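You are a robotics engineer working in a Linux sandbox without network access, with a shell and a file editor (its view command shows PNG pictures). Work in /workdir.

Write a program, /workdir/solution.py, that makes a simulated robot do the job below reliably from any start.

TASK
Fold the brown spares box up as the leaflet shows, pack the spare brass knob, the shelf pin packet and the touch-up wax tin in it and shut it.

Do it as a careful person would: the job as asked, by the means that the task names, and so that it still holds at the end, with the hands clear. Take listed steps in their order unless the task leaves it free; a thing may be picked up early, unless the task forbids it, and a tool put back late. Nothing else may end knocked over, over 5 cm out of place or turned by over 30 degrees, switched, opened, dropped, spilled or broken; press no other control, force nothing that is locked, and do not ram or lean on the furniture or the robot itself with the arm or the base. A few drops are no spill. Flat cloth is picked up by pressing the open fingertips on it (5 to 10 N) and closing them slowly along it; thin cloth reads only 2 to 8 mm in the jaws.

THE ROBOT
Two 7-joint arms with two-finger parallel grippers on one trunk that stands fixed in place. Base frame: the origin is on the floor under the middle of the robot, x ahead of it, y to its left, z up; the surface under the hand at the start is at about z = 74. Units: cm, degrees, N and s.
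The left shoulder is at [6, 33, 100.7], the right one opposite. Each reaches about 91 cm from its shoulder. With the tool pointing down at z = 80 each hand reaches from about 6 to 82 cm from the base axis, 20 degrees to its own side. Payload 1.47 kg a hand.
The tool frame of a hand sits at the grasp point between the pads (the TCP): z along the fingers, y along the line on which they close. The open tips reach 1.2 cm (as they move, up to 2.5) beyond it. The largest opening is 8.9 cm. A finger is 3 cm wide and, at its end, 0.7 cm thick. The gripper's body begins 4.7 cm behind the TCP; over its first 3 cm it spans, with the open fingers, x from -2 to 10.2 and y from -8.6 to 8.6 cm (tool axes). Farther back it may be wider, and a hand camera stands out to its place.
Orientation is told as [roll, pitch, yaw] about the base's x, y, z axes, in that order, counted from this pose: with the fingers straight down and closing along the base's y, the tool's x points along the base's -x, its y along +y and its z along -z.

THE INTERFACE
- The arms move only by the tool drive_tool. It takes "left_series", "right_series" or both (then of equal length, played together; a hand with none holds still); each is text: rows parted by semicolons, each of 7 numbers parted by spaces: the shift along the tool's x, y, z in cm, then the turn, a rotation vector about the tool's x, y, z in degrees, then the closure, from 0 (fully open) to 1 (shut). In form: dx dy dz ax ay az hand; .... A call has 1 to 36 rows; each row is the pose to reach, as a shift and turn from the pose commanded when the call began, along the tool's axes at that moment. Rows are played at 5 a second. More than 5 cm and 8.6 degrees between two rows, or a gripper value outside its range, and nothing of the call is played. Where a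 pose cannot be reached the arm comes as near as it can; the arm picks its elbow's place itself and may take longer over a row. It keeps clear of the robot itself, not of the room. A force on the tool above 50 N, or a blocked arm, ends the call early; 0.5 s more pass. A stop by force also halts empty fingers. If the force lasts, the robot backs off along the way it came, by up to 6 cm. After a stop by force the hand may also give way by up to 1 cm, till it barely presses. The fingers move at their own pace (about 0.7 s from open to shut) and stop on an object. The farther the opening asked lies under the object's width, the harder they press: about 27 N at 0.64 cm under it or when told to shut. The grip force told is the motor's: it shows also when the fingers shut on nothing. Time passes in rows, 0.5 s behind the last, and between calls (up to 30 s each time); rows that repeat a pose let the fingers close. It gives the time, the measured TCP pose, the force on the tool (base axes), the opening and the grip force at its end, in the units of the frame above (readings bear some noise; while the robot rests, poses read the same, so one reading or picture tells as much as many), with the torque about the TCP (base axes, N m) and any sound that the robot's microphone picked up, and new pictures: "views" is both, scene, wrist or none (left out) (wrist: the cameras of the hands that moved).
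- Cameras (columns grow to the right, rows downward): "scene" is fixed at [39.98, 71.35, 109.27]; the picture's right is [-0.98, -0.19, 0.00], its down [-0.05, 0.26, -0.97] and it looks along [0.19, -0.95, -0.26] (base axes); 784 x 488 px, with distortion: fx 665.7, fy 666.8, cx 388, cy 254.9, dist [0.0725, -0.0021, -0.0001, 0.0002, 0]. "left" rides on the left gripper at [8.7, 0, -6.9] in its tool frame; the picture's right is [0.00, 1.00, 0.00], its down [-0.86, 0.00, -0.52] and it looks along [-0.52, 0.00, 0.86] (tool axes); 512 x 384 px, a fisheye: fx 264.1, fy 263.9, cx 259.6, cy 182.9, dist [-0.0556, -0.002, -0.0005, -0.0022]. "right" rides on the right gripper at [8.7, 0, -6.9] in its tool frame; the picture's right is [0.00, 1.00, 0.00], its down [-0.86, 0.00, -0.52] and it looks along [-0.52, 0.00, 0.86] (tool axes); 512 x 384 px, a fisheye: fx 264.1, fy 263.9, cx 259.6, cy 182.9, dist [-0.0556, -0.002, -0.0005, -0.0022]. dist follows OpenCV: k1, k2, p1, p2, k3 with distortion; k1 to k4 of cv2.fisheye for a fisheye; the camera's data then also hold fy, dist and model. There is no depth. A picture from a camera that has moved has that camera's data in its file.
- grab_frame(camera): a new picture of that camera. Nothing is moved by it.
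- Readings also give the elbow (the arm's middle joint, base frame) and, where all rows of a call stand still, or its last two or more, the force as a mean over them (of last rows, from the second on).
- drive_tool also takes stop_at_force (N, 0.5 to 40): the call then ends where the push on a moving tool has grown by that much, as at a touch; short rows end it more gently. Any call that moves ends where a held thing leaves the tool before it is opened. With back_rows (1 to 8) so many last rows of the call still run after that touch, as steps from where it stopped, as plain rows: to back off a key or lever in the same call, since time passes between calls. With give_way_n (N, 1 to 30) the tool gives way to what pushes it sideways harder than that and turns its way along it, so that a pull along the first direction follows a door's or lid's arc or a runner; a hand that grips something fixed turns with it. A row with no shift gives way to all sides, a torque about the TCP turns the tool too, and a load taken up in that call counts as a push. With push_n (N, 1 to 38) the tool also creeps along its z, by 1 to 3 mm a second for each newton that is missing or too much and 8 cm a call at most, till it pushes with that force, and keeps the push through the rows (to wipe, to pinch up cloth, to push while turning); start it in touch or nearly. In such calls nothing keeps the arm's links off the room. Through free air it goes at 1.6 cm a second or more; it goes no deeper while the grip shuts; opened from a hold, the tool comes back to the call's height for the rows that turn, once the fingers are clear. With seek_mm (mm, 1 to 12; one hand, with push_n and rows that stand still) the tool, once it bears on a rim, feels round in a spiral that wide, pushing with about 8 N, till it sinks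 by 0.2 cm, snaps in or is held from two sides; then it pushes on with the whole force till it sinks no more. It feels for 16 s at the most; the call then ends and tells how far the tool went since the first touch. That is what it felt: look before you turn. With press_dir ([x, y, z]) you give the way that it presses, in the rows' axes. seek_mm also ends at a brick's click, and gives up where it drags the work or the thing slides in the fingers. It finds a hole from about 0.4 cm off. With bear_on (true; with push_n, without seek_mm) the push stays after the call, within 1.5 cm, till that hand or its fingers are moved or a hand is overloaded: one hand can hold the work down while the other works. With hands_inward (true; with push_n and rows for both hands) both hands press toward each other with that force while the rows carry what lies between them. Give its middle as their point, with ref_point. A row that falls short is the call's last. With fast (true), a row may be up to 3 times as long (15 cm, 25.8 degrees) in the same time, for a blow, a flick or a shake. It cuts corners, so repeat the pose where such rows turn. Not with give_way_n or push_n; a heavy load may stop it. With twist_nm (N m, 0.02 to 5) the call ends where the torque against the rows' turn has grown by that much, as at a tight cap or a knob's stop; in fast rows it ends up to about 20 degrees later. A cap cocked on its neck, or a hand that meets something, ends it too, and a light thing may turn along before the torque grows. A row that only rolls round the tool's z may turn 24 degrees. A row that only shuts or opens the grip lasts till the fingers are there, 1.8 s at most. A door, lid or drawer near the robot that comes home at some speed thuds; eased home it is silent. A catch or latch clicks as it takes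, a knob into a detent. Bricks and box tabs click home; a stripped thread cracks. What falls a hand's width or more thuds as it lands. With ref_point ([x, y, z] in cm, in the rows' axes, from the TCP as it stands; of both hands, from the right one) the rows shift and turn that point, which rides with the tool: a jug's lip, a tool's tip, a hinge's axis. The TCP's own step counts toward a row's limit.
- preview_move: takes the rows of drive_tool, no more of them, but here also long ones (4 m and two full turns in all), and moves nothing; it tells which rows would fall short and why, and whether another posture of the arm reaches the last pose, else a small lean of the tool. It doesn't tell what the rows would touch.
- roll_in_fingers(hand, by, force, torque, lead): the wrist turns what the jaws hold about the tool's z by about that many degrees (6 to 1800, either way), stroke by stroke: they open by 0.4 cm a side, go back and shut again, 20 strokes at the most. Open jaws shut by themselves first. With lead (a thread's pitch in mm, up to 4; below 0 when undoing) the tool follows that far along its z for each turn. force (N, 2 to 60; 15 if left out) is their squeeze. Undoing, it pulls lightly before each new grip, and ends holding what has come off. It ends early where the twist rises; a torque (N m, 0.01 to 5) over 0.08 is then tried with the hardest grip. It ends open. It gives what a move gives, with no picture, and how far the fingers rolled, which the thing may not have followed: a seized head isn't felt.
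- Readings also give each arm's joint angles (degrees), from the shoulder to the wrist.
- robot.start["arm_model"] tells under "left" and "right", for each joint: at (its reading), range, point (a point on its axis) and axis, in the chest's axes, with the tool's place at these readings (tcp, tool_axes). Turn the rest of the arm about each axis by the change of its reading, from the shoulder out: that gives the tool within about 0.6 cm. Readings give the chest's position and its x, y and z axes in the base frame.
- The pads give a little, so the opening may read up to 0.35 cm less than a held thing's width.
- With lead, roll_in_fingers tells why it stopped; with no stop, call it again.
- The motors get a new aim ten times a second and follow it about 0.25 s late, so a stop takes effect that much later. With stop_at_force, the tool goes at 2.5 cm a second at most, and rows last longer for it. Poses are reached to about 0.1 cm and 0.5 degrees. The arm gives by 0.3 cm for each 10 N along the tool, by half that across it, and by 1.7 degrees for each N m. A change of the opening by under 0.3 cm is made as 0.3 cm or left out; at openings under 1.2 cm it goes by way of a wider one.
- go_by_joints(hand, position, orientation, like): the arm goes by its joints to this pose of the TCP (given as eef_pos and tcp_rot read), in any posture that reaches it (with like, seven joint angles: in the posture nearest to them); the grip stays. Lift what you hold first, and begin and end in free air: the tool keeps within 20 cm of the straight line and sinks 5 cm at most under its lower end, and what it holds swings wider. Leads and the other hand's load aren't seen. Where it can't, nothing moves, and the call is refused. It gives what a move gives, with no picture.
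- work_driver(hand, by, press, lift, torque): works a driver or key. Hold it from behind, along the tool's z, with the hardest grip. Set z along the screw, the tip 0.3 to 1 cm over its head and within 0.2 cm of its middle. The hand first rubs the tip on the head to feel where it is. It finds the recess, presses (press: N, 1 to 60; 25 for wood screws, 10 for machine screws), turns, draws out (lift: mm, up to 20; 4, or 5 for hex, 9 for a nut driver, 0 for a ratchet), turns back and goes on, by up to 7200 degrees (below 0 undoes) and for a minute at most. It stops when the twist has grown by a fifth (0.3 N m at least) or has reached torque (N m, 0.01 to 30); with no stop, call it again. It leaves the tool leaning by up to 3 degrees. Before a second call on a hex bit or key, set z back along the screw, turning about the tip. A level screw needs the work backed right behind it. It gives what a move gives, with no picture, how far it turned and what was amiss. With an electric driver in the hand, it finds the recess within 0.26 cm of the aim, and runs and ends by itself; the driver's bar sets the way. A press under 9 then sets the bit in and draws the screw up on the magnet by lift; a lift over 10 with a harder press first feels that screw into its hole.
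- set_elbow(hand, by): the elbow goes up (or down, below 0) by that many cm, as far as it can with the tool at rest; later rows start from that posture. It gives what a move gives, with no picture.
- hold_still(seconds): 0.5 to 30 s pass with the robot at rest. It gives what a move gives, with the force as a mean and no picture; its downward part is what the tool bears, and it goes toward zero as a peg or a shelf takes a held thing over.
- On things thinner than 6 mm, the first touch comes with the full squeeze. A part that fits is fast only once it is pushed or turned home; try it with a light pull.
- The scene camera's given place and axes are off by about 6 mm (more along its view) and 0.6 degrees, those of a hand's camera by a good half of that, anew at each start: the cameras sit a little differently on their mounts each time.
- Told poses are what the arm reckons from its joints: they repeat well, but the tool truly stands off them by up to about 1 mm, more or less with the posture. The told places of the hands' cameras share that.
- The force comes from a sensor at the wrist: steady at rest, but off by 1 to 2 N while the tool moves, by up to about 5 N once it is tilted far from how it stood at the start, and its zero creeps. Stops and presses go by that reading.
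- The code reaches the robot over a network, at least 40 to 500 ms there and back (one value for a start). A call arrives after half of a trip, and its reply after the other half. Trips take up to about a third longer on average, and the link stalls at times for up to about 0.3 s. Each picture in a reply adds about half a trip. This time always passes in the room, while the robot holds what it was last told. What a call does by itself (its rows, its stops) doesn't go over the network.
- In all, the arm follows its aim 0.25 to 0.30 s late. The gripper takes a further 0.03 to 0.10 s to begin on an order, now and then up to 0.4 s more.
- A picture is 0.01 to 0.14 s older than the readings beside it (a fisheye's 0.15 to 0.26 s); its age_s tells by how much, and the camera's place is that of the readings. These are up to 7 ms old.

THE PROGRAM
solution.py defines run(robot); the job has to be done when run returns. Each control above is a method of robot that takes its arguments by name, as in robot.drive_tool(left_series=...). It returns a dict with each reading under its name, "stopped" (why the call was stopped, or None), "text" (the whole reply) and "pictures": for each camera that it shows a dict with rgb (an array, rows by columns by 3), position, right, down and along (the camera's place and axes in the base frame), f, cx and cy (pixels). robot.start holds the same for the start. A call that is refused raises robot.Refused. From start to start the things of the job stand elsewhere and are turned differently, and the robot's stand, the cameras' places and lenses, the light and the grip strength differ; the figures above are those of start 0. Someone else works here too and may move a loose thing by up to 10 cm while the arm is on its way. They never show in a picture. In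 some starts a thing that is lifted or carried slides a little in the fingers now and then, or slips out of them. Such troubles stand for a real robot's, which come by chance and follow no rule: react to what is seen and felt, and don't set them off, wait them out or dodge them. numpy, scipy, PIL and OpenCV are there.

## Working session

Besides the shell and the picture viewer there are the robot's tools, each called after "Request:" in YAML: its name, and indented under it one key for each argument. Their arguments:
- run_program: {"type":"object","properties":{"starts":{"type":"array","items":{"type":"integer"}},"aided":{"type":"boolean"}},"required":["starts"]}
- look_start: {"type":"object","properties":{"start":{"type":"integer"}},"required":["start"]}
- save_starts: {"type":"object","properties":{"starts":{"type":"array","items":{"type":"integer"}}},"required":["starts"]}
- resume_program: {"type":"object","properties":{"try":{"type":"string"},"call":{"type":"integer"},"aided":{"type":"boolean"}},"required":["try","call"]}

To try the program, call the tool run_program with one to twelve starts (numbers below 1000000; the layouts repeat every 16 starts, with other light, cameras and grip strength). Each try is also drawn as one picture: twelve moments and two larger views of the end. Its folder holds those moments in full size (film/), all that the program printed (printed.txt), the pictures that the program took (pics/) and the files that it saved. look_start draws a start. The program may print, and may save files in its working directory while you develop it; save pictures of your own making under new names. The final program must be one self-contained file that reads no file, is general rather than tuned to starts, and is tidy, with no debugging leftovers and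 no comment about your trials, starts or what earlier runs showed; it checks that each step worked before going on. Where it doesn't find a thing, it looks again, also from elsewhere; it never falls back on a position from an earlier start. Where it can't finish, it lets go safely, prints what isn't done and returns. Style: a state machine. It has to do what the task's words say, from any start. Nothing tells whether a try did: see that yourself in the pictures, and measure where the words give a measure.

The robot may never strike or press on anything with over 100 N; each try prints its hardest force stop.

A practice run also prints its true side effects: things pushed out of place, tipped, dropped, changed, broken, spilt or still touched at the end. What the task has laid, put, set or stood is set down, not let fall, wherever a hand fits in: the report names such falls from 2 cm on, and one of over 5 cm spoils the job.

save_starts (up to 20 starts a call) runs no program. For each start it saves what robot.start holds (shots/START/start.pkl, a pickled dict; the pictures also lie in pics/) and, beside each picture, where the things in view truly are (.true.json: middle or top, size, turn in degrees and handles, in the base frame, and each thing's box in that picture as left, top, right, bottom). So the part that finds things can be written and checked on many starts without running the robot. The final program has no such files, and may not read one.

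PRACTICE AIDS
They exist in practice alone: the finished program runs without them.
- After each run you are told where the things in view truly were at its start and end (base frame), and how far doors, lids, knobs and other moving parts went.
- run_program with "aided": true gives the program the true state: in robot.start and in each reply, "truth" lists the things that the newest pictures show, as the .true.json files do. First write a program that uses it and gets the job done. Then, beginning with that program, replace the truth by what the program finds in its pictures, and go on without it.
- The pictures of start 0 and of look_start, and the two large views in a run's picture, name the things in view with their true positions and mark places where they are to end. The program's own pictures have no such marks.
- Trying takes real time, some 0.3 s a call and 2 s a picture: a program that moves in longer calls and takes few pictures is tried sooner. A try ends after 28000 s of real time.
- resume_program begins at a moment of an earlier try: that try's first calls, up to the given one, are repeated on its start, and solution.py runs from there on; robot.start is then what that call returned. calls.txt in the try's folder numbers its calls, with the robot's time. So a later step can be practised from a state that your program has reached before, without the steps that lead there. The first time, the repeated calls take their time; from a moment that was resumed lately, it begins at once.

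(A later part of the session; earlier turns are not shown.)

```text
truly, at the end (base frame, cm): brown spares box middle [49.5, -5.6, 74.1], turned -174.0 degrees; spare brass knob middle [48.9, -3.0, 75.7], turned -87.0 degrees; brown spares box inside top [49.5, -5.7, 74.3], turned -174.0 degrees; shelf pin packet middle [46.1, -7.4, 75.2], turned 6.0 degrees; touch-up wax tin middle [52.3, 9.3, 75.0], turned 91.0 degrees; brown spares box lid flap middle [51.5, -25.7, 88.5], turned to 48.8 degrees (shut 90.0, open 0.0); brown spares box wall top middle [48.8, 1.3, 79.0], turned to 86.0 degrees (shut 90.0, open 0.0); brown spares box front wall middle [48.7, 1.6, 76.6], turned to 89.4 degrees (shut 90.0, open 0.0); brown spares box inner wall middle [48.8, 0.9, 76.6], turned to 93.1 degrees (shut 90.0, open 0.0); brown spares box lid middle [51.0, -21.0, 82.0], turned to 0.3 degrees (shut 90.0, open 0.0); brown spares box right lid wing middle [42.2, -21.1, 83.3], turned to 53.0 degrees (shut 90.0, open 0.0); brown spares box left lid wing middle [59.7, -19.3, 83.3], turned to 53.1 degrees (shut 90.0, open 0.0); brown spares box left side middle [57.5, -4.7, 76.6], turned to 91.5 degrees (shut 90.0, open 0.0); brown spares box right side middle [41.4, -6.4, 76.6], turned to 91.5 degrees (shut 90.0, open 0.0); spares dish middle [66.6, 28.4, 74.7], turned -73.0 degrees; brown spares box back wall middle [50.3, -14.4, 75.8], turned to 43.1 degrees (shut 90.0, open 0.0)
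truly, parts that move: brown spares box right back ear turns from 90 (shut) to 0 (open) degrees: 0 at the start, -12 to 153.9 on the way, 89.5 at the end; brown spares box right lid wing turns from 90 (shut) to 0 (open) degrees: 0 at the start, 0 to 104.9 on the way, 53 at the end; brown spares box right side turns from 90 (shut) to 0 (open) degrees: -0 at the start, -0 to 142.1 on the way, 91.5 at the end; brown spares box back wall turns from 90 (shut) to 0 (open) degrees: -0 at the start, -0.6 to 90.5 on the way, 43.1 at the end; brown spares box lid turns from 90 (shut) to 0 (open) degrees: 0 at the start, -0.1 to 10.5 on the way, 0.3 at the end; brown spares box lid flap turns from 90 (shut) to 0 (open) degrees: 0 at the start, 0 to 97.8 on the way, 48.8 at the end; brown spares box right front ear turns from 90 (shut) to 0 (open) degrees: -0 at the start, -11.8 to 145.8 on the way, 89.6 at the end; brown spares box left lid wing turns from 90 (shut) to 0 (open) degrees: 0 at the start, 0 to 104.9 on the way, 53.1 at the end
FAILED fold_back_ears the near back ear stands at 0 degrees call 117
FAILED pack a move was stopped: the held thing left the tool call 319
FAILED pack the touch-up wax tin was not found call 340
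FAILED pack the touch-up wax tin was not found call 361
FAILED pack the touch-up wax tin was not found call 382
FAILED pack the touch-up wax tin was not found call 403
Gave up at the step "pack": the touch-up wax tin was not found. Not done: pack the touch-up wax tin, shut the lid.

start 35: the program ran to its end; ended at 544 s after 251 calls; force stops 0; side effects: none; picture: runs/050_start35/film.png
truly, at the start (base frame, cm): brown spares box middle [57.3, -7.0, 74.1], turned -178.0 degrees; spare brass knob middle [56.7, 33.4, 75.8], turned -147.0 degrees; brown spares box inside top [57.3, -7.2, 74.3], turned -178.0 degrees; shelf pin packet middle [61.0, 26.9, 75.3], turned -141.0 degrees; touch-up wax tin middle [65.2, 20.3, 75.3], turned -147.0 degrees; brown spares box right side middle [46.7, -7.4, 74.1], turned to -0.0 degrees (shut 90.0, open 0.0); brown spares box right back ear middle [47.1, -16.9, 74.1], turned to 0.0 degrees (shut 90.0, open 0.0); brown spares box back wall middle [57.7, -16.6, 74.1], turned to -0.0 degrees (shut 90.0, open 0.0); brown spares box right front ear middle [46.4, 2.4, 74.1], turned to -0.0 degrees (shut 90.0, open 0.0); brown spares box right lid wing middle [48.5, -26.3, 74.1], turned to 0.0 degrees (shut 90.0, open 0.0); brown spares box front wall middle [56.9, 2.6, 74.1], turned to -0.0 degrees (shut 90.0, open 0.0); brown spares box lid middle [58.0, -25.6, 74.1], turned to 0.0 degrees (shut 90.0, open 0.0); brown spares box wall top middle [56.8, 5.3, 74.1], turned to -0.0 degrees (shut 90.0, open 0.0); spares dish middle [61.0, 26.9, 74.7], turned -147.0 degrees; brown spares box inner wall middle [56.7, 8.0, 74.1], turned to 0.0 degrees (shut 90.0, open 0.0); brown spares box left side middle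 [67.9, -6.6, 74.1], turned to -0.0 degrees (shut 90.0, open 0.0)
truly, at the end (base frame, cm): brown spares box middle [49.9, -6.4, 74.2], turned -175.0 degrees; spare brass knob middle [56.7, 33.4, 75.8], turned -147.0 degrees; brown spares box inside top [49.9, -6.6, 74.3], turned -175.0 degrees; shelf pin packet middle [61.0, 26.9, 75.3], turned -141.0 degrees; touch-up wax tin middle [65.2, 20.3, 75.3], turned -147.0 degrees; brown spares box lid flap middle [52.5, -33.5, 74.2], turned to 0.2 degrees (shut 90.0, open 0.0); brown spares box inner wall middle [48.5, 8.5, 74.2], turned to -0.0 degrees (shut 90.0, open 0.0); brown spares box lid middle [51.7, -25.0, 74.2], turned to -0.0 degrees (shut 90.0, open 0.0); brown spares box wall top middle [48.7, 5.8, 74.2], turned to 0.3 degrees (shut 90.0, open 0.0); brown spares box left lid wing middle [61.2, -24.4, 74.2], turned to 0.0 degrees (shut 90.0, open 0.0); brown spares box front wall middle [49.0, 3.1, 74.2], turned to 0.0 degrees (shut 90.0, open 0.0); brown spares box left front ear middle [54.8, 1.1, 77.0], turned to 85.9 degrees (shut 90.0, open 0.0); brown spares box right lid wing middle [42.2, -26.2, 74.2], turned to 0.0 degrees (shut 90.0, open 0.0); brown spares box right front ear middle [43.6, 0.0, 77.0], turned to 86.6 degrees (shut 90.0, open 0.0); brown spares box back wall middle [50.8, -16.0, 74.2], turned to 0.0 degrees (shut 90.0, open 0.0); brown spares box left back ear middle [56.4, -12.6, 76.9], turned to 91.0 degrees (shut 90.0, open 0.0)
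truly, parts that move: brown spares box right side turns from 90 (shut) to 0 (open) degrees: -0 at the start, -1.4 to 141.6 on the way, 81.2 at the end; brown spares box right back ear turns from 90 (shut) to 0 (open) degrees: 0 at the start, -11.1 to 152.2 on the way, 89.4 at the end; brown spares box back wall turns from 90 (shut) to 0 (open) degrees: -0 at the start, -0.5 to 0.4 on the way, 0 at the end; brown spares box right front ear turns from 90 (shut) to 0 (open) degrees: -0 at the start, -10.8 to 147.8 on the way, 86.6 at the end; brown spares box right lid wing turns from 90 (shut) to 0 (open) degrees: 0 at the start, 0 to 0 on the way, 0 at the end; brown spares box front wall turns from 90 (shut) to 0 (open) degrees: -0 at the start, -0.1 to 0.3 on the way, 0 at the end; brown spares box lid turns from 90 (shut) to 0 (open) degrees: 0 at the start, -0.2 to 0.4 on the way, -0 at the end; brown spares box wall top turns from 90 (shut) to 0 (open) degrees: -0 at the start, -0 to 0.3 on the way, 0.3 at the end
FAILED raise_front the front wall stands at 28 degrees call 141
FAILED raise_front the front wall stands at 27 degrees call 166
FAILED raise_front the front wall stands at 26 degrees call 191
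FAILED raise_front the front wall stands at 26 degrees call 216
FAILED raise_front the front wall stands at 27 degrees call 241
Gave up at the step "raise_front": the front wall stands at 27 degrees. Not done: fold the box, pack the spare brass knob, pack the shelf pin packet, pack the touch-up wax tin, shut the lid.

start 20: the program ran to its end; ended at 843 s after 414 calls; force stops 0; side effects: shelf pin packet was let fall 5 cm into its place; picture: runs/050_start20/film.png
truly, at the start (base frame, cm): brown spares box middle [59.5, -12.4, 74.1], turned -144.0 degrees; spare brass knob middle [64.6, 25.1, 75.8], turned 132.0 degrees; brown spares box inside top [59.6, -12.5, 74.3], turned -144.0 degrees; shelf pin packet middle [58.8, 19.9, 75.3], turned 138.0 degrees; touch-up wax tin middle [53.0, 14.7, 75.3], turned 132.0 degrees; brown spares box right front ear middle [45.3, -10.6, 74.1], turned to -0.0 degrees (shut 90.0, open 0.0); brown spares box right side middle [50.9, -18.5, 74.1], turned to -0.0 degrees (shut 90.0, open 0.0); brown spares box front wall middle [53.9, -4.6, 74.1], turned to -0.0 degrees (shut 90.0, open 0.0); brown spares box wall top middle [52.3, -2.4, 74.1], turned to -0.0 degrees (shut 90.0, open 0.0); brown spares box inner wall middle [50.7, -0.2, 74.1], turned to 0.0 degrees (shut 90.0, open 0.0); spares dish middle [58.8, 19.9, 74.7], turned 132.0 degrees; brown spares box right back ear middle [56.5, -26.2, 74.1], turned to 0.0 degrees (shut 90.0, open 0.0); brown spares box back wall middle [65.1, -20.1, 74.1], turned to -0.0 degrees (shut 90.0, open 0.0); brown spares box left front ear middle [62.4, 1.7, 74.1], turned to -0.0 degrees (shut 90.0, open 0.0); brown spares box left side middle [68.1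, -6.2, 74.1], turned to -0.0 degrees (shut 90.0, open 0.0); brown spares box right lid wing middle [62.8, -33.3, 74.1], turned to 0.0 degrees (shut 90.0, open 0.0)
truly, at the end (base frame, cm): brown spares box middle [51.1, -12.7, 74.1], turned -177.0 degrees; brown spares box inside top [51.1, -12.9, 74.3], turned -177.0 degrees; brown spares box wall top middle [50.7, -5.9, 79.0], turned to 86.5 degrees (shut 90.0, open 0.0); brown spares box front wall middle [50.7, -5.5, 76.6], turned to 89.4 degrees (shut 90.0, open 0.0); brown spares box inner wall middle [50.7, -6.2, 76.6], turned to 93.5 degrees (shut 90.0, open 0.0); brown spares box lid flap middle [50.7, -6.6, 77.0], turned to 88.3 degrees (shut 90.0, open 0.0); spares dish middle [58.8, 19.9, 74.7], turned 132.0 degrees; brown spares box lid middle [51.1, -13.3, 78.9], turned to 90.9 degrees (shut 90.0, open 0.0); brown spares box right lid wing middle [43.3, -13.4, 77.1], turned to 87.8 degrees (shut 90.0, open 0.0); brown spares box right side middle [42.9, -13.1, 76.6], turned to 90.0 degrees (shut 90.0, open 0.0); brown spares box left side middle [59.2, -12.3, 76.6], turned to 90.0 degrees (shut 90.0, open 0.0); brown spares box back wall middle [51.4, -19.9, 76.6], turned to 89.1 degrees (shut 90.0, open 0.0); spares box leaflet middle [89.8, -10.3, 87.3], turned -81.0 degrees
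truly, parts that move: brown spares box right front ear turns from 90 (shut) to 0 (open) degrees: -0 at the start, -12.4 to 146.1 on the way, 89.6 at the end; brown spares box right side turns from 90 (shut) to 0 (open) degrees: -0 at the start, -0 to 142.3 on the way, 90 at the end; brown spares box front wall turns from 90 (shut) to 0 (open) degrees: -0 at the start, -0 to 93 on the way, 89.4 at the end; brown spares box wall top turns from 90 (shut) to 0 (open) degrees: -0 at the start, -0 to 98.5 on the way, 86.5 at the end; brown spares box inner wall turns from 90 (shut) to 0 (open) degrees: 0 at the start, 0 to 102.8 on the way, 93.5 at the end; brown spares box right back ear turns from 90 (shut) to 0 (open) degrees: 0 at the start, -12.6 to 152.5 on the way, 89.9 at the end; brown spares box back wall turns from 90 (shut) to 0 (open) degrees: -0 at the start, -0.5 to 90.5 on the way, 89.1 at the end; brown spares box left front ear turns from 90 (shut) to 0 (open) degrees: -0 at the start, -10.9 to 148.3 on the way, 89.6 at the end
FAILED raise_back the back wall stands at -0 degrees call 212
FAILED pack a move was stopped: the held thing left the tool call 299
FAILED pack the fingers met something beside the shelf pin packet call 328
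FAILED pack the fingers met something beside the shelf pin packet call 341
FAILED pack the fingers met something beside the shelf pin packet call 354
The box is folded, packed and shut.

start 21: the program ran to its end; ended at 824 s after 412 calls; force stops 0; side effects: spare wax was dropped, not set down; touch-up wax tin was let fall 6 cm into its place; picture: runs/050_start21/film.png
truly, at the start (base frame, cm): brown spares box middle [53.1, 1.3, 74.1], turned -151.0 degrees; spare brass knob middle [58.5, 37.2, 75.8], turned -162.0 degrees; brown spares box inside top [53.2, 1.2, 74.3], turned -151.0 degrees; shelf pin packet middle [60.9, 29.7, 75.3], turned -156.0 degrees; touch-up wax tin middle [63.3, 22.3, 75.3], turned -162.0 degrees; brown spares box right side middle [43.9, -3.8, 74.1], turned to -0.0 degrees (shut 90.0, open 0.0); brown spares box right front ear middle [39.2, 4.8, 74.1], turned to -0.0 degrees (shut 90.0, open 0.0); brown spares box right back ear middle [48.5, -12.1, 74.1], turned to 0.0 degrees (shut 90.0, open 0.0); brown spares box front wall middle [48.5, 9.7, 74.1], turned to -0.0 degrees (shut 90.0, open 0.0); brown spares box back wall middle [57.8, -7.1, 74.1], turned to -0.0 degrees (shut 90.0, open 0.0); brown spares box wall top middle [47.2, 12.1, 74.1], turned to -0.0 degrees (shut 90.0, open 0.0); brown spares box inner wall middle [45.9, 14.5, 74.1], turned to 0.0 degrees (shut 90.0, open 0.0); brown spares box left side middle [62.4, 6.4, 74.1], turned to -0.0 degrees (shut 90.0, open 0.0); brown spares box right lid wing middle [53.9, -19.9, 74.1], turned to 0.0 degrees (shut 90.0, open 0.0); brown spares box lid middle [62.1, -15.0, 74.1], turned to 0.0 degrees (shut 90.0, open 0.0); brown spares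 box left front ear middle [57.7, 14.9, 74.1], turned to -0.0 degrees (shut 90.0, open 0.0)
truly, at the end (base frame, cm): brown spares box middle [50.0, -4.1, 74.1], turned -174.0 degrees; brown spares box inside top [50.1, -4.3, 74.3], turned -174.0 degrees; brown spares box wall top middle [49.3, 2.7, 79.0], turned to 86.6 degrees (shut 90.0, open 0.0); brown spares box front wall middle [49.3, 3.0, 76.6], turned to 89.4 degrees (shut 90.0, open 0.0); brown spares box inner wall middle [49.4, 2.3, 76.6], turned to 93.1 degrees (shut 90.0, open 0.0); brown spares box lid flap middle [49.4, 2.0, 77.0], turned to 88.5 degrees (shut 90.0, open 0.0); brown spares box lid middle [50.1, -4.7, 78.9], turned to 91.0 degrees (shut 90.0, open 0.0); spares dish middle [60.9, 29.7, 74.7], turned -162.0 degrees; brown spares box right lid wing middle [42.3, -5.2, 77.1], turned to 87.6 degrees (shut 90.0, open 0.0); brown spares box left lid wing middle [57.8, -3.6, 77.1], turned to 87.8 degrees (shut 90.0, open 0.0); brown spares box right side middle [41.9, -5.0, 76.6], turned to 89.1 degrees (shut 90.0, open 0.0); brown spares box left side middle [58.2, -3.2, 76.6], turned to 90.0 degrees (shut 90.0, open 0.0); brown spares box back wall middle [50.8, -11.3, 76.6], turned to 89.1 degrees (shut 90.0, open 0.0); brown spares box right back ear middle [45.3, -11.5, 76.6], turned to 89.5 degrees (shut 90.0, open 0.0); spares box leaflet middle [85.0, -10.4, 87.3], turned -84.0 degrees
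truly, parts that move: brown spares box right side turns from 90 (shut) to 0 (open) degrees: -0 at the start, -0 to 142.1 on the way, 89.1 at the end; brown spares box right front ear turns from 90 (shut) to 0 (open) degrees: -0 at the start, -12 to 146.8 on the way, 89.6 at the end; brown spares box right back ear turns from 90 (shut) to 0 (open) degrees: 0 at the start, -12.2 to 150.2 on the way, 89.5 at the end; brown spares box front wall turns from 90 (shut) to 0 (open) degrees: -0 at the start, -0 to 93.4 on the way, 89.4 at the end; brown spares box back wall turns from 90 (shut) to 0 (open) degrees: -0 at the start, -0.5 to 90.5 on the way, 89.1 at the end; brown spares box wall top turns from 90 (shut) to 0 (open) degrees: -0 at the start, -0 to 98.4 on the way, 86.6 at the end; brown spares box inner wall turns from 90 (shut) to 0 (open) degrees: 0 at the start, 0 to 103.6 on the way, 93.1 at the end; brown spares box left side turns from 90 (shut) to 0 (open) degrees: -0 at the start, -0 to 142 on the way, 90 at the end
FAILED crease_wings the near wing stands at 4 degrees call 238
FAILED pack a move was stopped: the held thing left the tool call 313
FAILED pack the fingers met something beside the touch-up wax tin call 326
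FAILED pack the fingers met something beside the touch-up wax tin call 339
FAILED pack the fingers met something beside the touch-up wax tin call 352
The box is folded, packed and shut.

start 22: the program ran to its end; ended at 663 s after 384 calls; force stops 0; side effects: none; picture: runs/050_start22/film.png
truly, at the start (base frame, cm): brown spares box middle [64.9, -4.3, 74.1], turned -178.0 degrees; spare brass knob middle [58.0, 19.7, 75.8], turned -7.0 degrees; brown spares box inside top [65.0, -4.5, 74.3], turned -178.0 degrees; shelf pin packet middle [58.9, 27.4, 75.3], turned -1.0 degrees; touch-up wax tin middle [59.9, 35.2, 75.3], turned -7.0 degrees; brown spares box right side middle [54.4, -4.6, 74.1], turned to -0.0 degrees (shut 90.0, open 0.0); brown spares box right back ear middle [54.7, -14.1, 74.1], turned to 0.0 degrees (shut 90.0, open 0.0); brown spares box right front ear middle [54.1, 5.1, 74.1], turned to -0.0 degrees (shut 90.0, open 0.0); brown spares box right lid wing middle [56.0, -23.5, 74.1], turned to 0.0 degrees (shut 90.0, open 0.0); brown spares box back wall middle [65.2, -13.9, 74.1], turned to -0.0 degrees (shut 90.0, open 0.0); brown spares box front wall middle [64.7, 5.3, 74.1], turned to -0.0 degrees (shut 90.0, open 0.0); brown spares box lid middle [65.5, -22.9, 74.1], turned to 0.0 degrees (shut 90.0, open 0.0); brown spares box wall top middle [64.6, 8.0, 74.1], turned to -0.0 degrees (shut 90.0, open 0.0); brown spares box inner wall middle [64.5, 10.7, 74.1], turned to 0.0 degrees (shut 90.0, open 0.0); spares dish middle [58.9, 27.4, 74.7], turned -7.0 degrees; brown spares box left side middle [75.5, -4.0, 74.1], turned to -0.0 degrees (shut 90.0, open 0.0)
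truly, at the end (base frame, cm): brown spares box middle [52.3, -6.1, 74.1], turned -176.0 degrees; brown spares box inside top [52.3, -6.2, 74.3], turned -176.0 degrees; brown spares box wall top middle [51.8, 0.8, 79.0], turned to 85.8 degrees (shut 90.0, open 0.0); brown spares box front wall middle [51.8, 1.1, 76.6], turned to 89.5 degrees (shut 90.0, open 0.0); brown spares box inner wall middle [51.8, 0.4, 76.6], turned to 94.7 degrees (shut 90.0, open 0.0); brown spares box lid flap middle [51.9, 0.0, 77.0], turned to 86.7 degrees (shut 90.0, open 0.0); spares dish middle [58.9, 27.4, 74.7], turned -7.0 degrees; brown spares box lid middle [52.4, -6.7, 79.0], turned to 91.7 degrees (shut 90.0, open 0.0); brown spares box right lid wing middle [44.6, -7.0, 77.1], turned to 87.8 degrees (shut 90.0, open 0.0); brown spares box left lid wing middle [60.1, -5.9, 77.1], turned to 87.8 degrees (shut 90.0, open 0.0); brown spares box right side middle [44.2, -6.7, 76.6], turned to 90.0 degrees (shut 90.0, open 0.0); brown spares box left side middle [60.4, -5.5, 76.6], turned to 90.0 degrees (shut 90.0, open 0.0); brown spares box back wall middle [52.8, -13.3, 76.6], turned to 88.2 degrees (shut 90.0, open 0.0); spares box leaflet middle [88.2, -2.4, 87.3], turned -92.0 degrees
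truly, parts that move: brown spares box right side turns from 90 (shut) to 0 (open) degrees: -0 at the start, -0.3 to 142.2 on the way, 90 at the end; brown spares box right back ear turns from 90 (shut) to 0 (open) degrees: 0 at the start, -12.5 to 150.3 on the way, 89.8 at the end; brown spares box right front ear turns from 90 (shut) to 0 (open) degrees: -0 at the start, -12.2 to 146.4 on the way, 89.6 at the end; brown spares box right lid wing turns from 90 (shut) to 0 (open) degrees: 0 at the start, 0 to 105.1 on the way, 87.8 at the end; brown spares box back wall turns from 90 (shut) to 0 (open) degrees: -0 at the start, -0.6 to 90.5 on the way, 88.2 at the end; brown spares box front wall turns from 90 (shut) to 0 (open) degrees: -0 at the start, -0.1 to 93.3 on the way, 89.5 at the end; brown spares box lid turns from 90 (shut) to 0 (open) degrees: 0 at the start, -0.2 to 91.7 on the way, 91.7 at the end; brown spares box wall top turns from 90 (shut) to 0 (open) degrees: -0 at the start, -0 to 98.4 on the way, 85.8 at the end
FAILED crease_flap the lid flap stands at 3 degrees call 244
FAILED pack a move was stopped: the held thing left the tool call 277
The box is folded, packed and shut.

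start 23: the program ran to its end; ended at 707 s after 391 calls; force stops 0; side effects: none; picture: runs/050_start23/film.png
truly, at the start (base frame, cm): brown spares box middle [64.2, -5.4, 74.1], turned -163.0 degrees; spare brass knob middle [76.0, 29.0, 75.8], turned 126.0 degrees; brown spares box inside top [64.3, -5.5, 74.3], turned -163.0 degrees; shelf pin packet middle [69.7, 24.4, 75.3], turned 132.0 degrees; touch-up wax tin middle [63.4, 19.8, 75.3], turned 126.0 degrees; brown spares box right side middle [54.1, -8.5, 74.1], turned to -0.0 degrees (shut 90.0, open 0.0); brown spares box right back ear middle [57.0, -17.6, 74.1], turned to 0.0 degrees (shut 90.0, open 0.0); brown spares box right front ear middle [51.2, 0.8, 74.1], turned to -0.0 degrees (shut 90.0, open 0.0); brown spares box right lid wing middle [60.8, -26.3, 74.1], turned to 0.0 degrees (shut 90.0, open 0.0); brown spares box back wall middle [67.1, -14.5, 74.1], turned to -0.0 degrees (shut 90.0, open 0.0); brown spares box front wall middle [61.4, 3.8, 74.1], turned to -0.0 degrees (shut 90.0, open 0.0); brown spares box wall top middle [60.5, 6.4, 74.1], turned to -0.0 degrees (shut 90.0, open 0.0); brown spares box lid middle [69.7, -23.1, 74.1], turned to 0.0 degrees (shut 90.0, open 0.0); brown spares box inner wall middle [59.7, 9.0, 74.1], turned to 0.0 degrees (shut 90.0, open 0.0); brown spares box left side middle [74.3, -2.2, 74.1], turned to -0.0 degrees (shut 90.0, open 0.0); brown spares box lid flap middle [72.3, -31.3, 74.1], turned to 0.0 degrees (shut 90.0, open 0.0)
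truly, at the end (base frame, cm): brown spares box middle [51.2, -5.5, 74.1], turned -176.0 degrees; brown spares box inside top [51.2, -5.7, 74.3], turned -176.0 degrees; brown spares box wall top middle [50.7, 1.3, 79.0], turned to 86.2 degrees (shut 90.0, open 0.0); brown spares box front wall middle [50.7, 1.6, 76.6], turned to 89.4 degrees (shut 90.0, open 0.0); brown spares box inner wall middle [50.7, 0.9, 76.6], turned to 93.7 degrees (shut 90.0, open 0.0); brown spares box lid flap middle [50.8, 0.6, 77.0], turned to 88.8 degrees (shut 90.0, open 0.0); brown spares box lid middle [51.3, -6.1, 79.0], turned to 90.4 degrees (shut 90.0, open 0.0); brown spares box left lid wing middle [59.0, -5.2, 77.1], turned to 87.8 degrees (shut 90.0, open 0.0); brown spares box right lid wing middle [43.5, -6.4, 77.1], turned to 87.8 degrees (shut 90.0, open 0.0); brown spares box left side middle [59.4, -4.9, 76.6], turned to 90.0 degrees (shut 90.0, open 0.0); brown spares box right side middle [43.1, -6.2, 76.6], turned to 90.0 degrees (shut 90.0, open 0.0); spares dish middle [69.7, 24.5, 74.7], turned 126.0 degrees; brown spares box back wall middle [51.8, -12.7, 76.6], turned to 89.5 degrees (shut 90.0, open 0.0)
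truly, parts that move: brown spares box right side turns from 90 (shut) to 0 (open) degrees: -0 at the start, -0.7 to 141.8 on the way, 90 at the end; brown spares box right back ear turns from 90 (shut) to 0 (open) degrees: 0 at the start, -11.5 to 150.5 on the way, 89.6 at the end; brown spares box right front ear turns from 90 (shut) to 0 (open) degrees: -0 at the start, -11.3 to 145.2 on the way, 89.6 at the end; brown spares box right lid wing turns from 90 (shut) to 0 (open) degrees: 0 at the start, 0 to 105 on the way, 87.8 at the end; brown spares box back wall turns from 90 (shut) to 0 (open) degrees: -0 at the start, -0.7 to 90.5 on the way, 89.5 at the end; brown spares box front wall turns from 90 (shut) to 0 (open) degrees: -0 at the start, -0 to 93.3 on the way, 89.4 at the end; brown spares box wall top turns from 90 (shut) to 0 (open) degrees: -0 at the start, -0 to 98.4 on the way, 86.2 at the end; brown spares box lid turns from 90 (shut) to 0 (open) degrees: 0 at the start, -1.1 to 90.4 on the way, 90.4 at the end
FAILED pack a move was stopped: the held thing left the tool call 281
FAILED close_wings the lid stands at 14 degrees call 334
The box is folded, packed and shut.

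start 24: the program ran to its end; ended at 684 s after 386 calls; force stops 0; side effects: none; picture: runs/050_start24/film.png
truly, at the start (base frame, cm): brown spares box middle [48.3, -14.8, 74.1], turned 169.0 degrees; spare brass knob middle [55.2, 18.6, 75.8], turned 115.0 degrees; brown spares box inside top [48.2, -14.9, 74.3], turned 169.0 degrees; shelf pin packet middle [48.1, 15.3, 75.3], turned 121.0 degrees; touch-up wax tin middle [41.1, 12.0, 75.3], turned 115.0 degrees; brown spares box left back ear middle [56.7, -26.2, 74.1], turned to 0.0 degrees (shut 90.0, open 0.0); brown spares box left side middle [58.6, -16.8, 74.1], turned to -0.0 degrees (shut 90.0, open 0.0); spares box leaflet middle [74.6, -30.5, 87.3], turned -94.0 degrees; brown spares box back wall middle [46.4, -24.1, 74.1], turned to -0.0 degrees (shut 90.0, open 0.0); brown spares box left lid wing middle [53.8, -35.2, 74.1], turned to 0.0 degrees (shut 90.0, open 0.0); brown spares box left front ear middle [60.5, -7.3, 74.1], turned to -0.0 degrees (shut 90.0, open 0.0); brown spares box lid middle [44.6, -33.0, 74.1], turned to 0.0 degrees (shut 90.0, open 0.0); brown spares box front wall middle [50.2, -5.4, 74.1], turned to -0.0 degrees (shut 90.0, open 0.0); brown spares box wall top middle [50.7, -2.7, 74.1], turned to -0.0 degrees (shut 90.0, open 0.0); brown spares box right back ear middle [36.0, -22.0, 74.1], turned to 0.0 degrees (shut 90.0, open 0.0); brown spares box right side middle [37.9, -12.7, 74.1], turned to -0.0 degrees (shut 90.0, open 0.0)
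truly, at the end (base frame, cm): brown spares box middle [45.5, -15.2, 74.1], turned -176.0 degrees; brown spares box inside top [45.5, -15.4, 74.3], turned -176.0 degrees; brown spares box wall top middle [45.0, -8.4, 79.0], turned to 85.4 degrees (shut 90.0, open 0.0); spares dish middle [48.1, 15.3, 74.7], turned 115.0 degrees; brown spares box front wall middle [45.0, -8.0, 76.6], turned to 89.5 degrees (shut 90.0, open 0.0); brown spares box inner wall middle [45.0, -8.7, 76.6], turned to 94.5 degrees (shut 90.0, open 0.0); brown spares box lid flap middle [45.1, -9.2, 77.0], turned to 86.3 degrees (shut 90.0, open 0.0); brown spares box lid middle [45.6, -15.9, 79.0], turned to 92.6 degrees (shut 90.0, open 0.0); brown spares box left lid wing middle [53.3, -15.0, 77.1], turned to 87.8 degrees (shut 90.0, open 0.0); brown spares box left side middle [53.7, -14.6, 76.6], turned to 90.0 degrees (shut 90.0, open 0.0); brown spares box right lid wing middle [37.8, -16.2, 77.1], turned to 87.9 degrees (shut 90.0, open 0.0); brown spares box right side middle [37.4, -15.8, 76.6], turned to 90.2 degrees (shut 90.0, open 0.0); brown spares box back wall middle [46.1, -22.4, 76.6], turned to 87.3 degrees (shut 90.0, open 0.0); spares box leaflet middle [74.6, -30.5, 87.3], turned -94.0 degrees
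truly, parts that move: brown spares box left back ear turns from 90 (shut) to 0 (open) degrees: 0 at the start, -11.9 to 153.6 on the way, 90 at the end; brown spares box left side turns from 90 (shut) to 0 (open) degrees: -0 at the start, -0 to 142.1 on the way, 90 at the end; brown spares box back wall turns from 90 (shut) to 0 (open) degrees: -0 at the start, -0.5 to 90.5 on the way, 87.3 at the end; brown spares box left lid wing turns from 90 (shut) to 0 (open) degrees: 0 at the start, 0 to 104.7 on the way, 87.8 at the end; brown spares box left front ear turns from 90 (shut) to 0 (open) degrees: -0 at the start, -11.6 to 147.4 on the way, 89.6 at the end; brown spares box lid turns from 90 (shut) to 0 (open) degrees: 0 at the start, -0.1 to 92.6 on the way, 92.6 at the end; brown spares box front wall turns from 90 (shut) to 0 (open) degrees: -0 at the start, -0.1 to 94.1 on the way, 89.5 at the end; brown spares box wall top turns from 90 (shut) to 0 (open) degrees: -0 at the start, -0 to 97.4 on the way, 85.4 at the end
FAILED pack a move was stopped: the held thing left the tool call 294
FAILED tuck_flap the lid stands at 63 degrees call 352
The box is folded, packed and shut.

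start 25: the program ran to its end; ended at 992 s after 489 calls; force stops 0; side effects: none; picture: runs/050_start25/film.png
truly, at the start (base frame, cm): brown spares box middle [64.3, -5.3, 74.1], turned -174.0 degrees; spare brass knob middle [72.8, 30.0, 75.8], turned -114.0 degrees; brown spares box inside top [64.3, -5.4, 74.3], turned -174.0 degrees; shelf pin packet middle [80.0, 26.9, 75.3], turned -108.0 degrees; touch-up wax tin middle [87.1, 23.7, 75.3], turned -114.0 degrees; brown spares box right side middle [53.8, -6.4, 74.1], turned to -0.0 degrees (shut 90.0, open 0.0); brown spares box right back ear middle [54.8, -15.9, 74.1], turned to 0.0 degrees (shut 90.0, open 0.0); brown spares box right front ear middle [52.8, 3.3, 74.1], turned to -0.0 degrees (shut 90.0, open 0.0); brown spares box right lid wing middle [56.8, -25.1, 74.1], turned to 0.0 degrees (shut 90.0, open 0.0); brown spares box back wall middle [65.3, -14.8, 74.1], turned to -0.0 degrees (shut 90.0, open 0.0); brown spares box front wall middle [63.3, 4.3, 74.1], turned to -0.0 degrees (shut 90.0, open 0.0); brown spares box lid middle [66.3, -23.8, 74.1], turned to 0.0 degrees (shut 90.0, open 0.0); brown spares box wall top middle [63.0, 7.0, 74.1], turned to -0.0 degrees (shut 90.0, open 0.0); brown spares box inner wall middle [62.7, 9.7, 74.1], turned to 0.0 degrees (shut 90.0, open 0.0); brown spares box left side middle [74.8, -4.2, 74.1], turned to -0.0 degrees (shut 90.0, open 0.0); brown spares box lid flap middle [67.2, -32.3, 74.1], turned to 0.0 degrees (shut 90.0, open 0.0)
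truly, at the end (base frame, cm): brown spares box middle [54.7, -30.0, 74.2], turned -176.0 degrees; spare brass knob middle [72.8, 30.0, 75.8], turned -114.0 degrees; brown spares box inside top [54.7, -30.2, 74.3], turned -176.0 degrees; shelf pin packet middle [80.0, 26.9, 75.3], turned -108.0 degrees; touch-up wax tin middle [87.1, 23.7, 75.3], turned -114.0 degrees; brown spares box wall top middle [54.0, -19.9, 78.3], turned to 30.7 degrees (shut 90.0, open 0.0); brown spares box inner wall middle [54.1, -21.8, 80.0], turned to 62.8 degrees (shut 90.0, open 0.0); brown spares box lid flap middle [56.4, -57.2, 74.2], turned to 0.4 degrees (shut 90.0, open 0.0); brown spares box lid middle [55.8, -48.6, 74.1], turned to 0.0 degrees (shut 90.0, open 0.0); brown spares box front wall middle [54.1, -21.4, 76.1], turned to 52.3 degrees (shut 90.0, open 0.0); brown spares box left front ear middle [59.9, -22.6, 77.0], turned to 85.2 degrees (shut 90.0, open 0.0); brown spares box right front ear middle [48.5, -23.3, 77.0], turned to 85.6 degrees (shut 90.0, open 0.0); brown spares box right lid wing middle [46.4, -49.5, 74.1], turned to -0.0 degrees (shut 90.0, open 0.0); brown spares box left lid wing middle [65.3, -48.3, 74.2], turned to 0.2 degrees (shut 90.0, open 0.0); brown spares box back wall middle [55.3, -39.6, 74.2], turned to -0.0 degrees (shut 90.0, open 0.0); brown spares box right back ear middle [49.2, -37.2, 77.0], turned to 90.4 degrees (shut 90.0, open 0.0)
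truly, parts that move: brown spares box right side turns from 90 (shut) to 0 (open) degrees: -0 at the start, -1.4 to 142.2 on the way, 79.9 at the end; brown spares box right back ear turns from 90 (shut) to 0 (open) degrees: 0 at the start, -12.3 to 154.7 on the way, 90.4 at the end; brown spares box right front ear turns from 90 (shut) to 0 (open) degrees: -0 at the start, -12 to 146.9 on the way, 85.6 at the end; brown spares box right lid wing turns from 90 (shut) to 0 (open) degrees: 0 at the start, 0 to 0 on the way, -0 at the end; brown spares box back wall turns from 90 (shut) to 0 (open) degrees: -0 at the start, -1.5 to 14.5 on the way, -0 at the end; brown spares box front wall turns from 90 (shut) to 0 (open) degrees: -0 at the start, -0 to 92.8 on the way, 52.3 at the end; brown spares box lid turns from 90 (shut) to 0 (open) degrees: 0 at the start, -0.2 to 8.2 on the way, 0 at the end; brown spares box wall top turns from 90 (shut) to 0 (open) degrees: -0 at the start, -0 to 98.1 on the way, 30.7 at the end
FAILED slide_blank the blank is not between the hands call 17
FAILED free_wall_top the inner wall did not come flat to the front wall call 223
FAILED free_wall_top the inner wall did not come flat to the front wall call 272
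FAILED seat_tabs the inner wall did not come flat to the front wall call 308
FAILED seat_tabs the inner wall did not come flat to the front wall call 344
FAILED seat_tabs the inner wall did not come flat to the front wall call 379
FAILED seat_tabs the inner wall did not come flat to the front wall call 414
FAILED roll_front row 1 steps farther than a row can; nothing moved call 442
FAILED seat_tabs the inner wall did not come flat to the front wall call 477
Gave up at the step "seat_tabs": the inner wall did not come flat to the front wall. Not done: fold the box, pack the spare brass knob, pack the shelf pin packet, pack the touch-up wax tin, shut the lid.

start 26: the program ran to its end; ended at 749 s after 431 calls; force stops 0; side effects: spare pins was dropped, not set down; shelf pin packet was let fall 5 cm into its place; picture: runs/050_start26/film.png
truly, at the start (base frame, cm): brown spares box middle [48.2, -5.3, 74.1], turned 150.0 degrees; spare brass knob middle [44.4, 35.4, 75.8], turned 177.0 degrees; brown spares box inside top [48.2, -5.4, 74.3], turned 150.0 degrees; shelf pin packet middle [44.0, 27.6, 75.3], turned -177.0 degrees; touch-up wax tin middle [43.6, 19.8, 75.3], turned 177.0 degrees; brown spares box right side middle [39.1, 0.0, 74.1], turned to -0.0 degrees (shut 90.0, open 0.0); spares dish middle [44.0, 27.6, 74.7], turned 177.0 degrees; brown spares box front wall middle [53.0, 3.0, 74.1], turned to -0.0 degrees (shut 90.0, open 0.0); brown spares box back wall middle [43.4, -13.6, 74.1], turned to -0.0 degrees (shut 90.0, open 0.0); brown spares box right front ear middle [44.0, 8.4, 74.1], turned to -0.0 degrees (shut 90.0, open 0.0); brown spares box wall top middle [54.4, 5.4, 74.1], turned to -0.0 degrees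 (shut 90.0, open 0.0); brown spares box right back ear middle [34.3, -8.2, 74.1], turned to 0.0 degrees (shut 90.0, open 0.0); brown spares box left side middle [57.4, -10.6, 74.1], turned to -0.0 degrees (shut 90.0, open 0.0); brown spares box inner wall middle [55.8, 7.7, 74.1], turned to -0.0 degrees (shut 90.0, open 0.0); brown spares box left front ear middle [62.3, -2.1, 74.1], turned to -0.0 degrees (shut 90.0, open 0.0); brown spares box left back ear middle [52.6, -18.8, 74.1], turned to 0.0 degrees (shut 90.0, open 0.0)
truly, at the end (base frame, cm): brown spares box middle [49.8, -5.6, 74.1], turned -175.0 degrees; brown spares box inside top [49.8, -5.7, 74.3], turned -175.0 degrees; brown spares box wall top middle [49.2, 1.3, 79.0], turned to 86.8 degrees (shut 90.0, open 0.0); brown spares box front wall middle [49.2, 1.6, 76.6], turned to 89.5 degrees (shut 90.0, open 0.0); brown spares box inner wall middle [49.2, 0.9, 76.6], turned to 93.7 degrees (shut 90.0, open 0.0); brown spares box lid flap middle [49.3, 0.6, 77.0], turned to 87.5 degrees (shut 90.0, open 0.0); spares dish middle [44.0, 27.6, 74.7], turned 177.0 degrees; brown spares box lid middle [49.9, -6.1, 78.9], turned to 91.1 degrees (shut 90.0, open 0.0); brown spares box right lid wing middle [42.1, -6.5, 77.1], turned to 87.6 degrees (shut 90.0, open 0.0); brown spares box left lid wing middle [57.6, -5.2, 77.1], turned to 87.8 degrees (shut 90.0, open 0.0); brown spares box right side middle [41.6, -6.3, 76.6], turned to 89.1 degrees (shut 90.0, open 0.0); brown spares box left side middle [57.9, -4.9, 76.6], turned to 90.0 degrees (shut 90.0, open 0.0); brown spares box back wall middle [50.4, -12.7, 76.6], turned to 89.0 degrees (shut 90.0, open 0.0); spares box leaflet middle [85.2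, -15.4, 87.3], turned -81.0 degrees
truly, parts that move: brown spares box right side turns from 90 (shut) to 0 (open) degrees: -0 at the start, -0 to 141.8 on the way, 89.1 at the end; brown spares box front wall turns from 90 (shut) to 0 (open) degrees: -0 at the start, -0.1 to 93.3 on the way, 89.5 at the end; brown spares box back wall turns from 90 (shut) to 0 (open) degrees: -0 at the start, -0.4 to 90.5 on the way, 89 at the end; brown spares box right front ear turns from 90 (shut) to 0 (open) degrees: -0 at the start, -11.3 to 145 on the way, 89.6 at the end; brown spares box wall top turns from 90 (shut) to 0 (open) degrees: -0 at the start, -0 to 98 on the way, 86.8 at the end; brown spares box right back ear turns from 90 (shut) to 0 (open) degrees: 0 at the start, -11.6 to 148.3 on the way, 89.5 at the end; brown spares box left side turns from 90 (shut) to 0 (open) degrees: -0 at the start, -0 to 142.3 on the way, 90 at the end; brown spares box inner wall turns from 90 (shut) to 0 (open) degrees: -0 at the start, -0 to 107.2 on the way, 93.7 at the end
FAILED slide_blank the blank is not between the hands call 17
FAILED pack a move was stopped: the held thing left the tool call 307
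FAILED tuck_flap the lid flap stands at 15 degrees call 380
FAILED tuck_flap the lid flap stands at 48 degrees call 404
The box is folded, packed and shut.

start 27: the program ran to its end; ended at 720 s after 414 calls; force stops 0; side effects: spare wax was dropped, not set down; touch-up wax tin was let fall 5 cm into its place; picture: runs/050_start27/film.png
truly, at the start (base frame, cm): brown spares box middle [52.0, -18.9, 74.1], turned -154.0 degrees; spare brass knob middle [62.2, 8.7, 75.8], turned 1.0 degrees; brown spares box inside top [52.1, -19.1, 74.3], turned -154.0 degrees; shelf pin packet middle [62.0, 16.5, 75.3], turned 7.0 degrees; touch-up wax tin middle [61.9, 24.3, 75.3], turned 1.0 degrees; brown spares box right side middle [42.5, -23.6, 74.1], turned to 0.0 degrees (shut 90.0, open 0.0); brown spares box right front ear middle [38.2, -14.8, 74.1], turned to -0.0 degrees (shut 90.0, open 0.0); brown spares box front wall middle [47.8, -10.3, 74.1], turned to -0.0 degrees (shut 90.0, open 0.0); brown spares box right back ear middle [46.7, -32.1, 74.1], turned to 0.0 degrees (shut 90.0, open 0.0); brown spares box wall top middle [46.6, -7.9, 74.1], turned to -0.0 degrees (shut 90.0, open 0.0); brown spares box inner wall middle [45.4, -5.5, 74.1], turned to 0.0 degrees (shut 90.0, open 0.0); brown spares box back wall middle [56.2, -27.5, 74.1], turned to -0.0 degrees (shut 90.0, open 0.0); brown spares box left side middle [61.5, -14.3, 74.1], turned to -0.0 degrees (shut 90.0, open 0.0); brown spares box left front ear middle [57.2, -5.5, 74.1], turned to -0.0 degrees (shut 90.0, open 0.0); brown spares box right lid wing middle [51.8, -40.1, 74.1], turned to 0.0 degrees (shut 90.0, open 0.0); spares dish middle [62.0, 16.5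, 74.7], turned 1.0 degrees
truly, at the end (base frame, cm): brown spares box middle [50.4, -15.1, 74.1], turned -179.0 degrees; spare brass knob middle [50.1, -12.7, 75.7], turned -24.0 degrees; brown spares box inside top [50.4, -15.3, 74.3], turned -179.0 degrees; shelf pin packet middle [46.8, -16.6, 75.2], turned 1.0 degrees; touch-up wax tin middle [54.3, -12.7, 75.3], turned -90.0 degrees; brown spares box lid flap middle [50.8, -35.5, 88.4], turned to 48.4 degrees (shut 90.0, open 0.0); brown spares box wall top middle [50.2, -8.2, 79.0], turned to 85.0 degrees (shut 90.0, open 0.0); brown spares box front wall middle [50.2, -7.9, 76.6], turned to 89.4 degrees (shut 90.0, open 0.0); brown spares box inner wall middle [50.3, -8.6, 76.6], turned to 94.1 degrees (shut 90.0, open 0.0); brown spares box lid middle [50.7, -30.6, 81.9], turned to 0.2 degrees (shut 90.0, open 0.0); brown spares box right lid wing middle [41.9, -30.1, 83.2], turned to 52.6 degrees (shut 90.0, open 0.0); brown spares box left lid wing middle [59.5, -29.7, 83.2], turned to 52.1 degrees (shut 90.0, open 0.0); spares dish middle [62.0, 16.5, 74.7], turned 1.0 degrees; brown spares box left side middle [58.5, -14.9, 76.6], turned to 91.5 degrees (shut 90.0, open 0.0); brown spares box right side middle [42.3, -15.2, 76.6], turned to 91.5 degrees (shut 90.0, open 0.0); brown spares box back wall middle [50.6, -24.0, 75.8], turned to 42.7 degrees (shut 90.0, open 0.0)
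truly, parts that move: brown spares box right side turns from 90 (shut) to 0 (open) degrees: 0 at the start, -0.2 to 142.4 on the way, 91.5 at the end; brown spares box right front ear turns from 90 (shut) to 0 (open) degrees: -0 at the start, -12.5 to 145.4 on the way, 89.6 at the end; brown spares box front wall turns from 90 (shut) to 0 (open) degrees: -0 at the start, -0 to 93.2 on the way, 89.4 at the end; brown spares box right back ear turns from 90 (shut) to 0 (open) degrees: 0 at the start, -12.8 to 151.9 on the way, 88.9 at the end; brown spares box wall top turns from 90 (shut) to 0 (open) degrees: -0 at the start, -0 to 98.3 on the way, 85 at the end; brown spares box inner wall turns from 90 (shut) to 0 (open) degrees: 0 at the start, 0 to 106 on the way, 94.1 at the end; brown spares box back wall turns from 90 (shut) to 0 (open) degrees: -0 at the start, -0.7 to 90.4 on the way, 42.7 at the end; brown spares box left side turns from 90 (shut) to 0 (open) degrees: -0 at the start, -0 to 141.5 on the way, 91.5 at the end
FAILED slide_blank the blank is not between the hands call 17
FAILED pack a move was stopped: the held thing left the tool call 322
FAILED pack the touch-up wax tin was not found call 343
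FAILED pack the touch-up wax tin was not found call 364
FAILED pack the touch-up wax tin was not found call 385
FAILED pack the touch-up wax tin was not found call 406
Gave up at the step "pack": the touch-up wax tin was not found. Not done: pack the touch-up wax tin, shut the lid.
```

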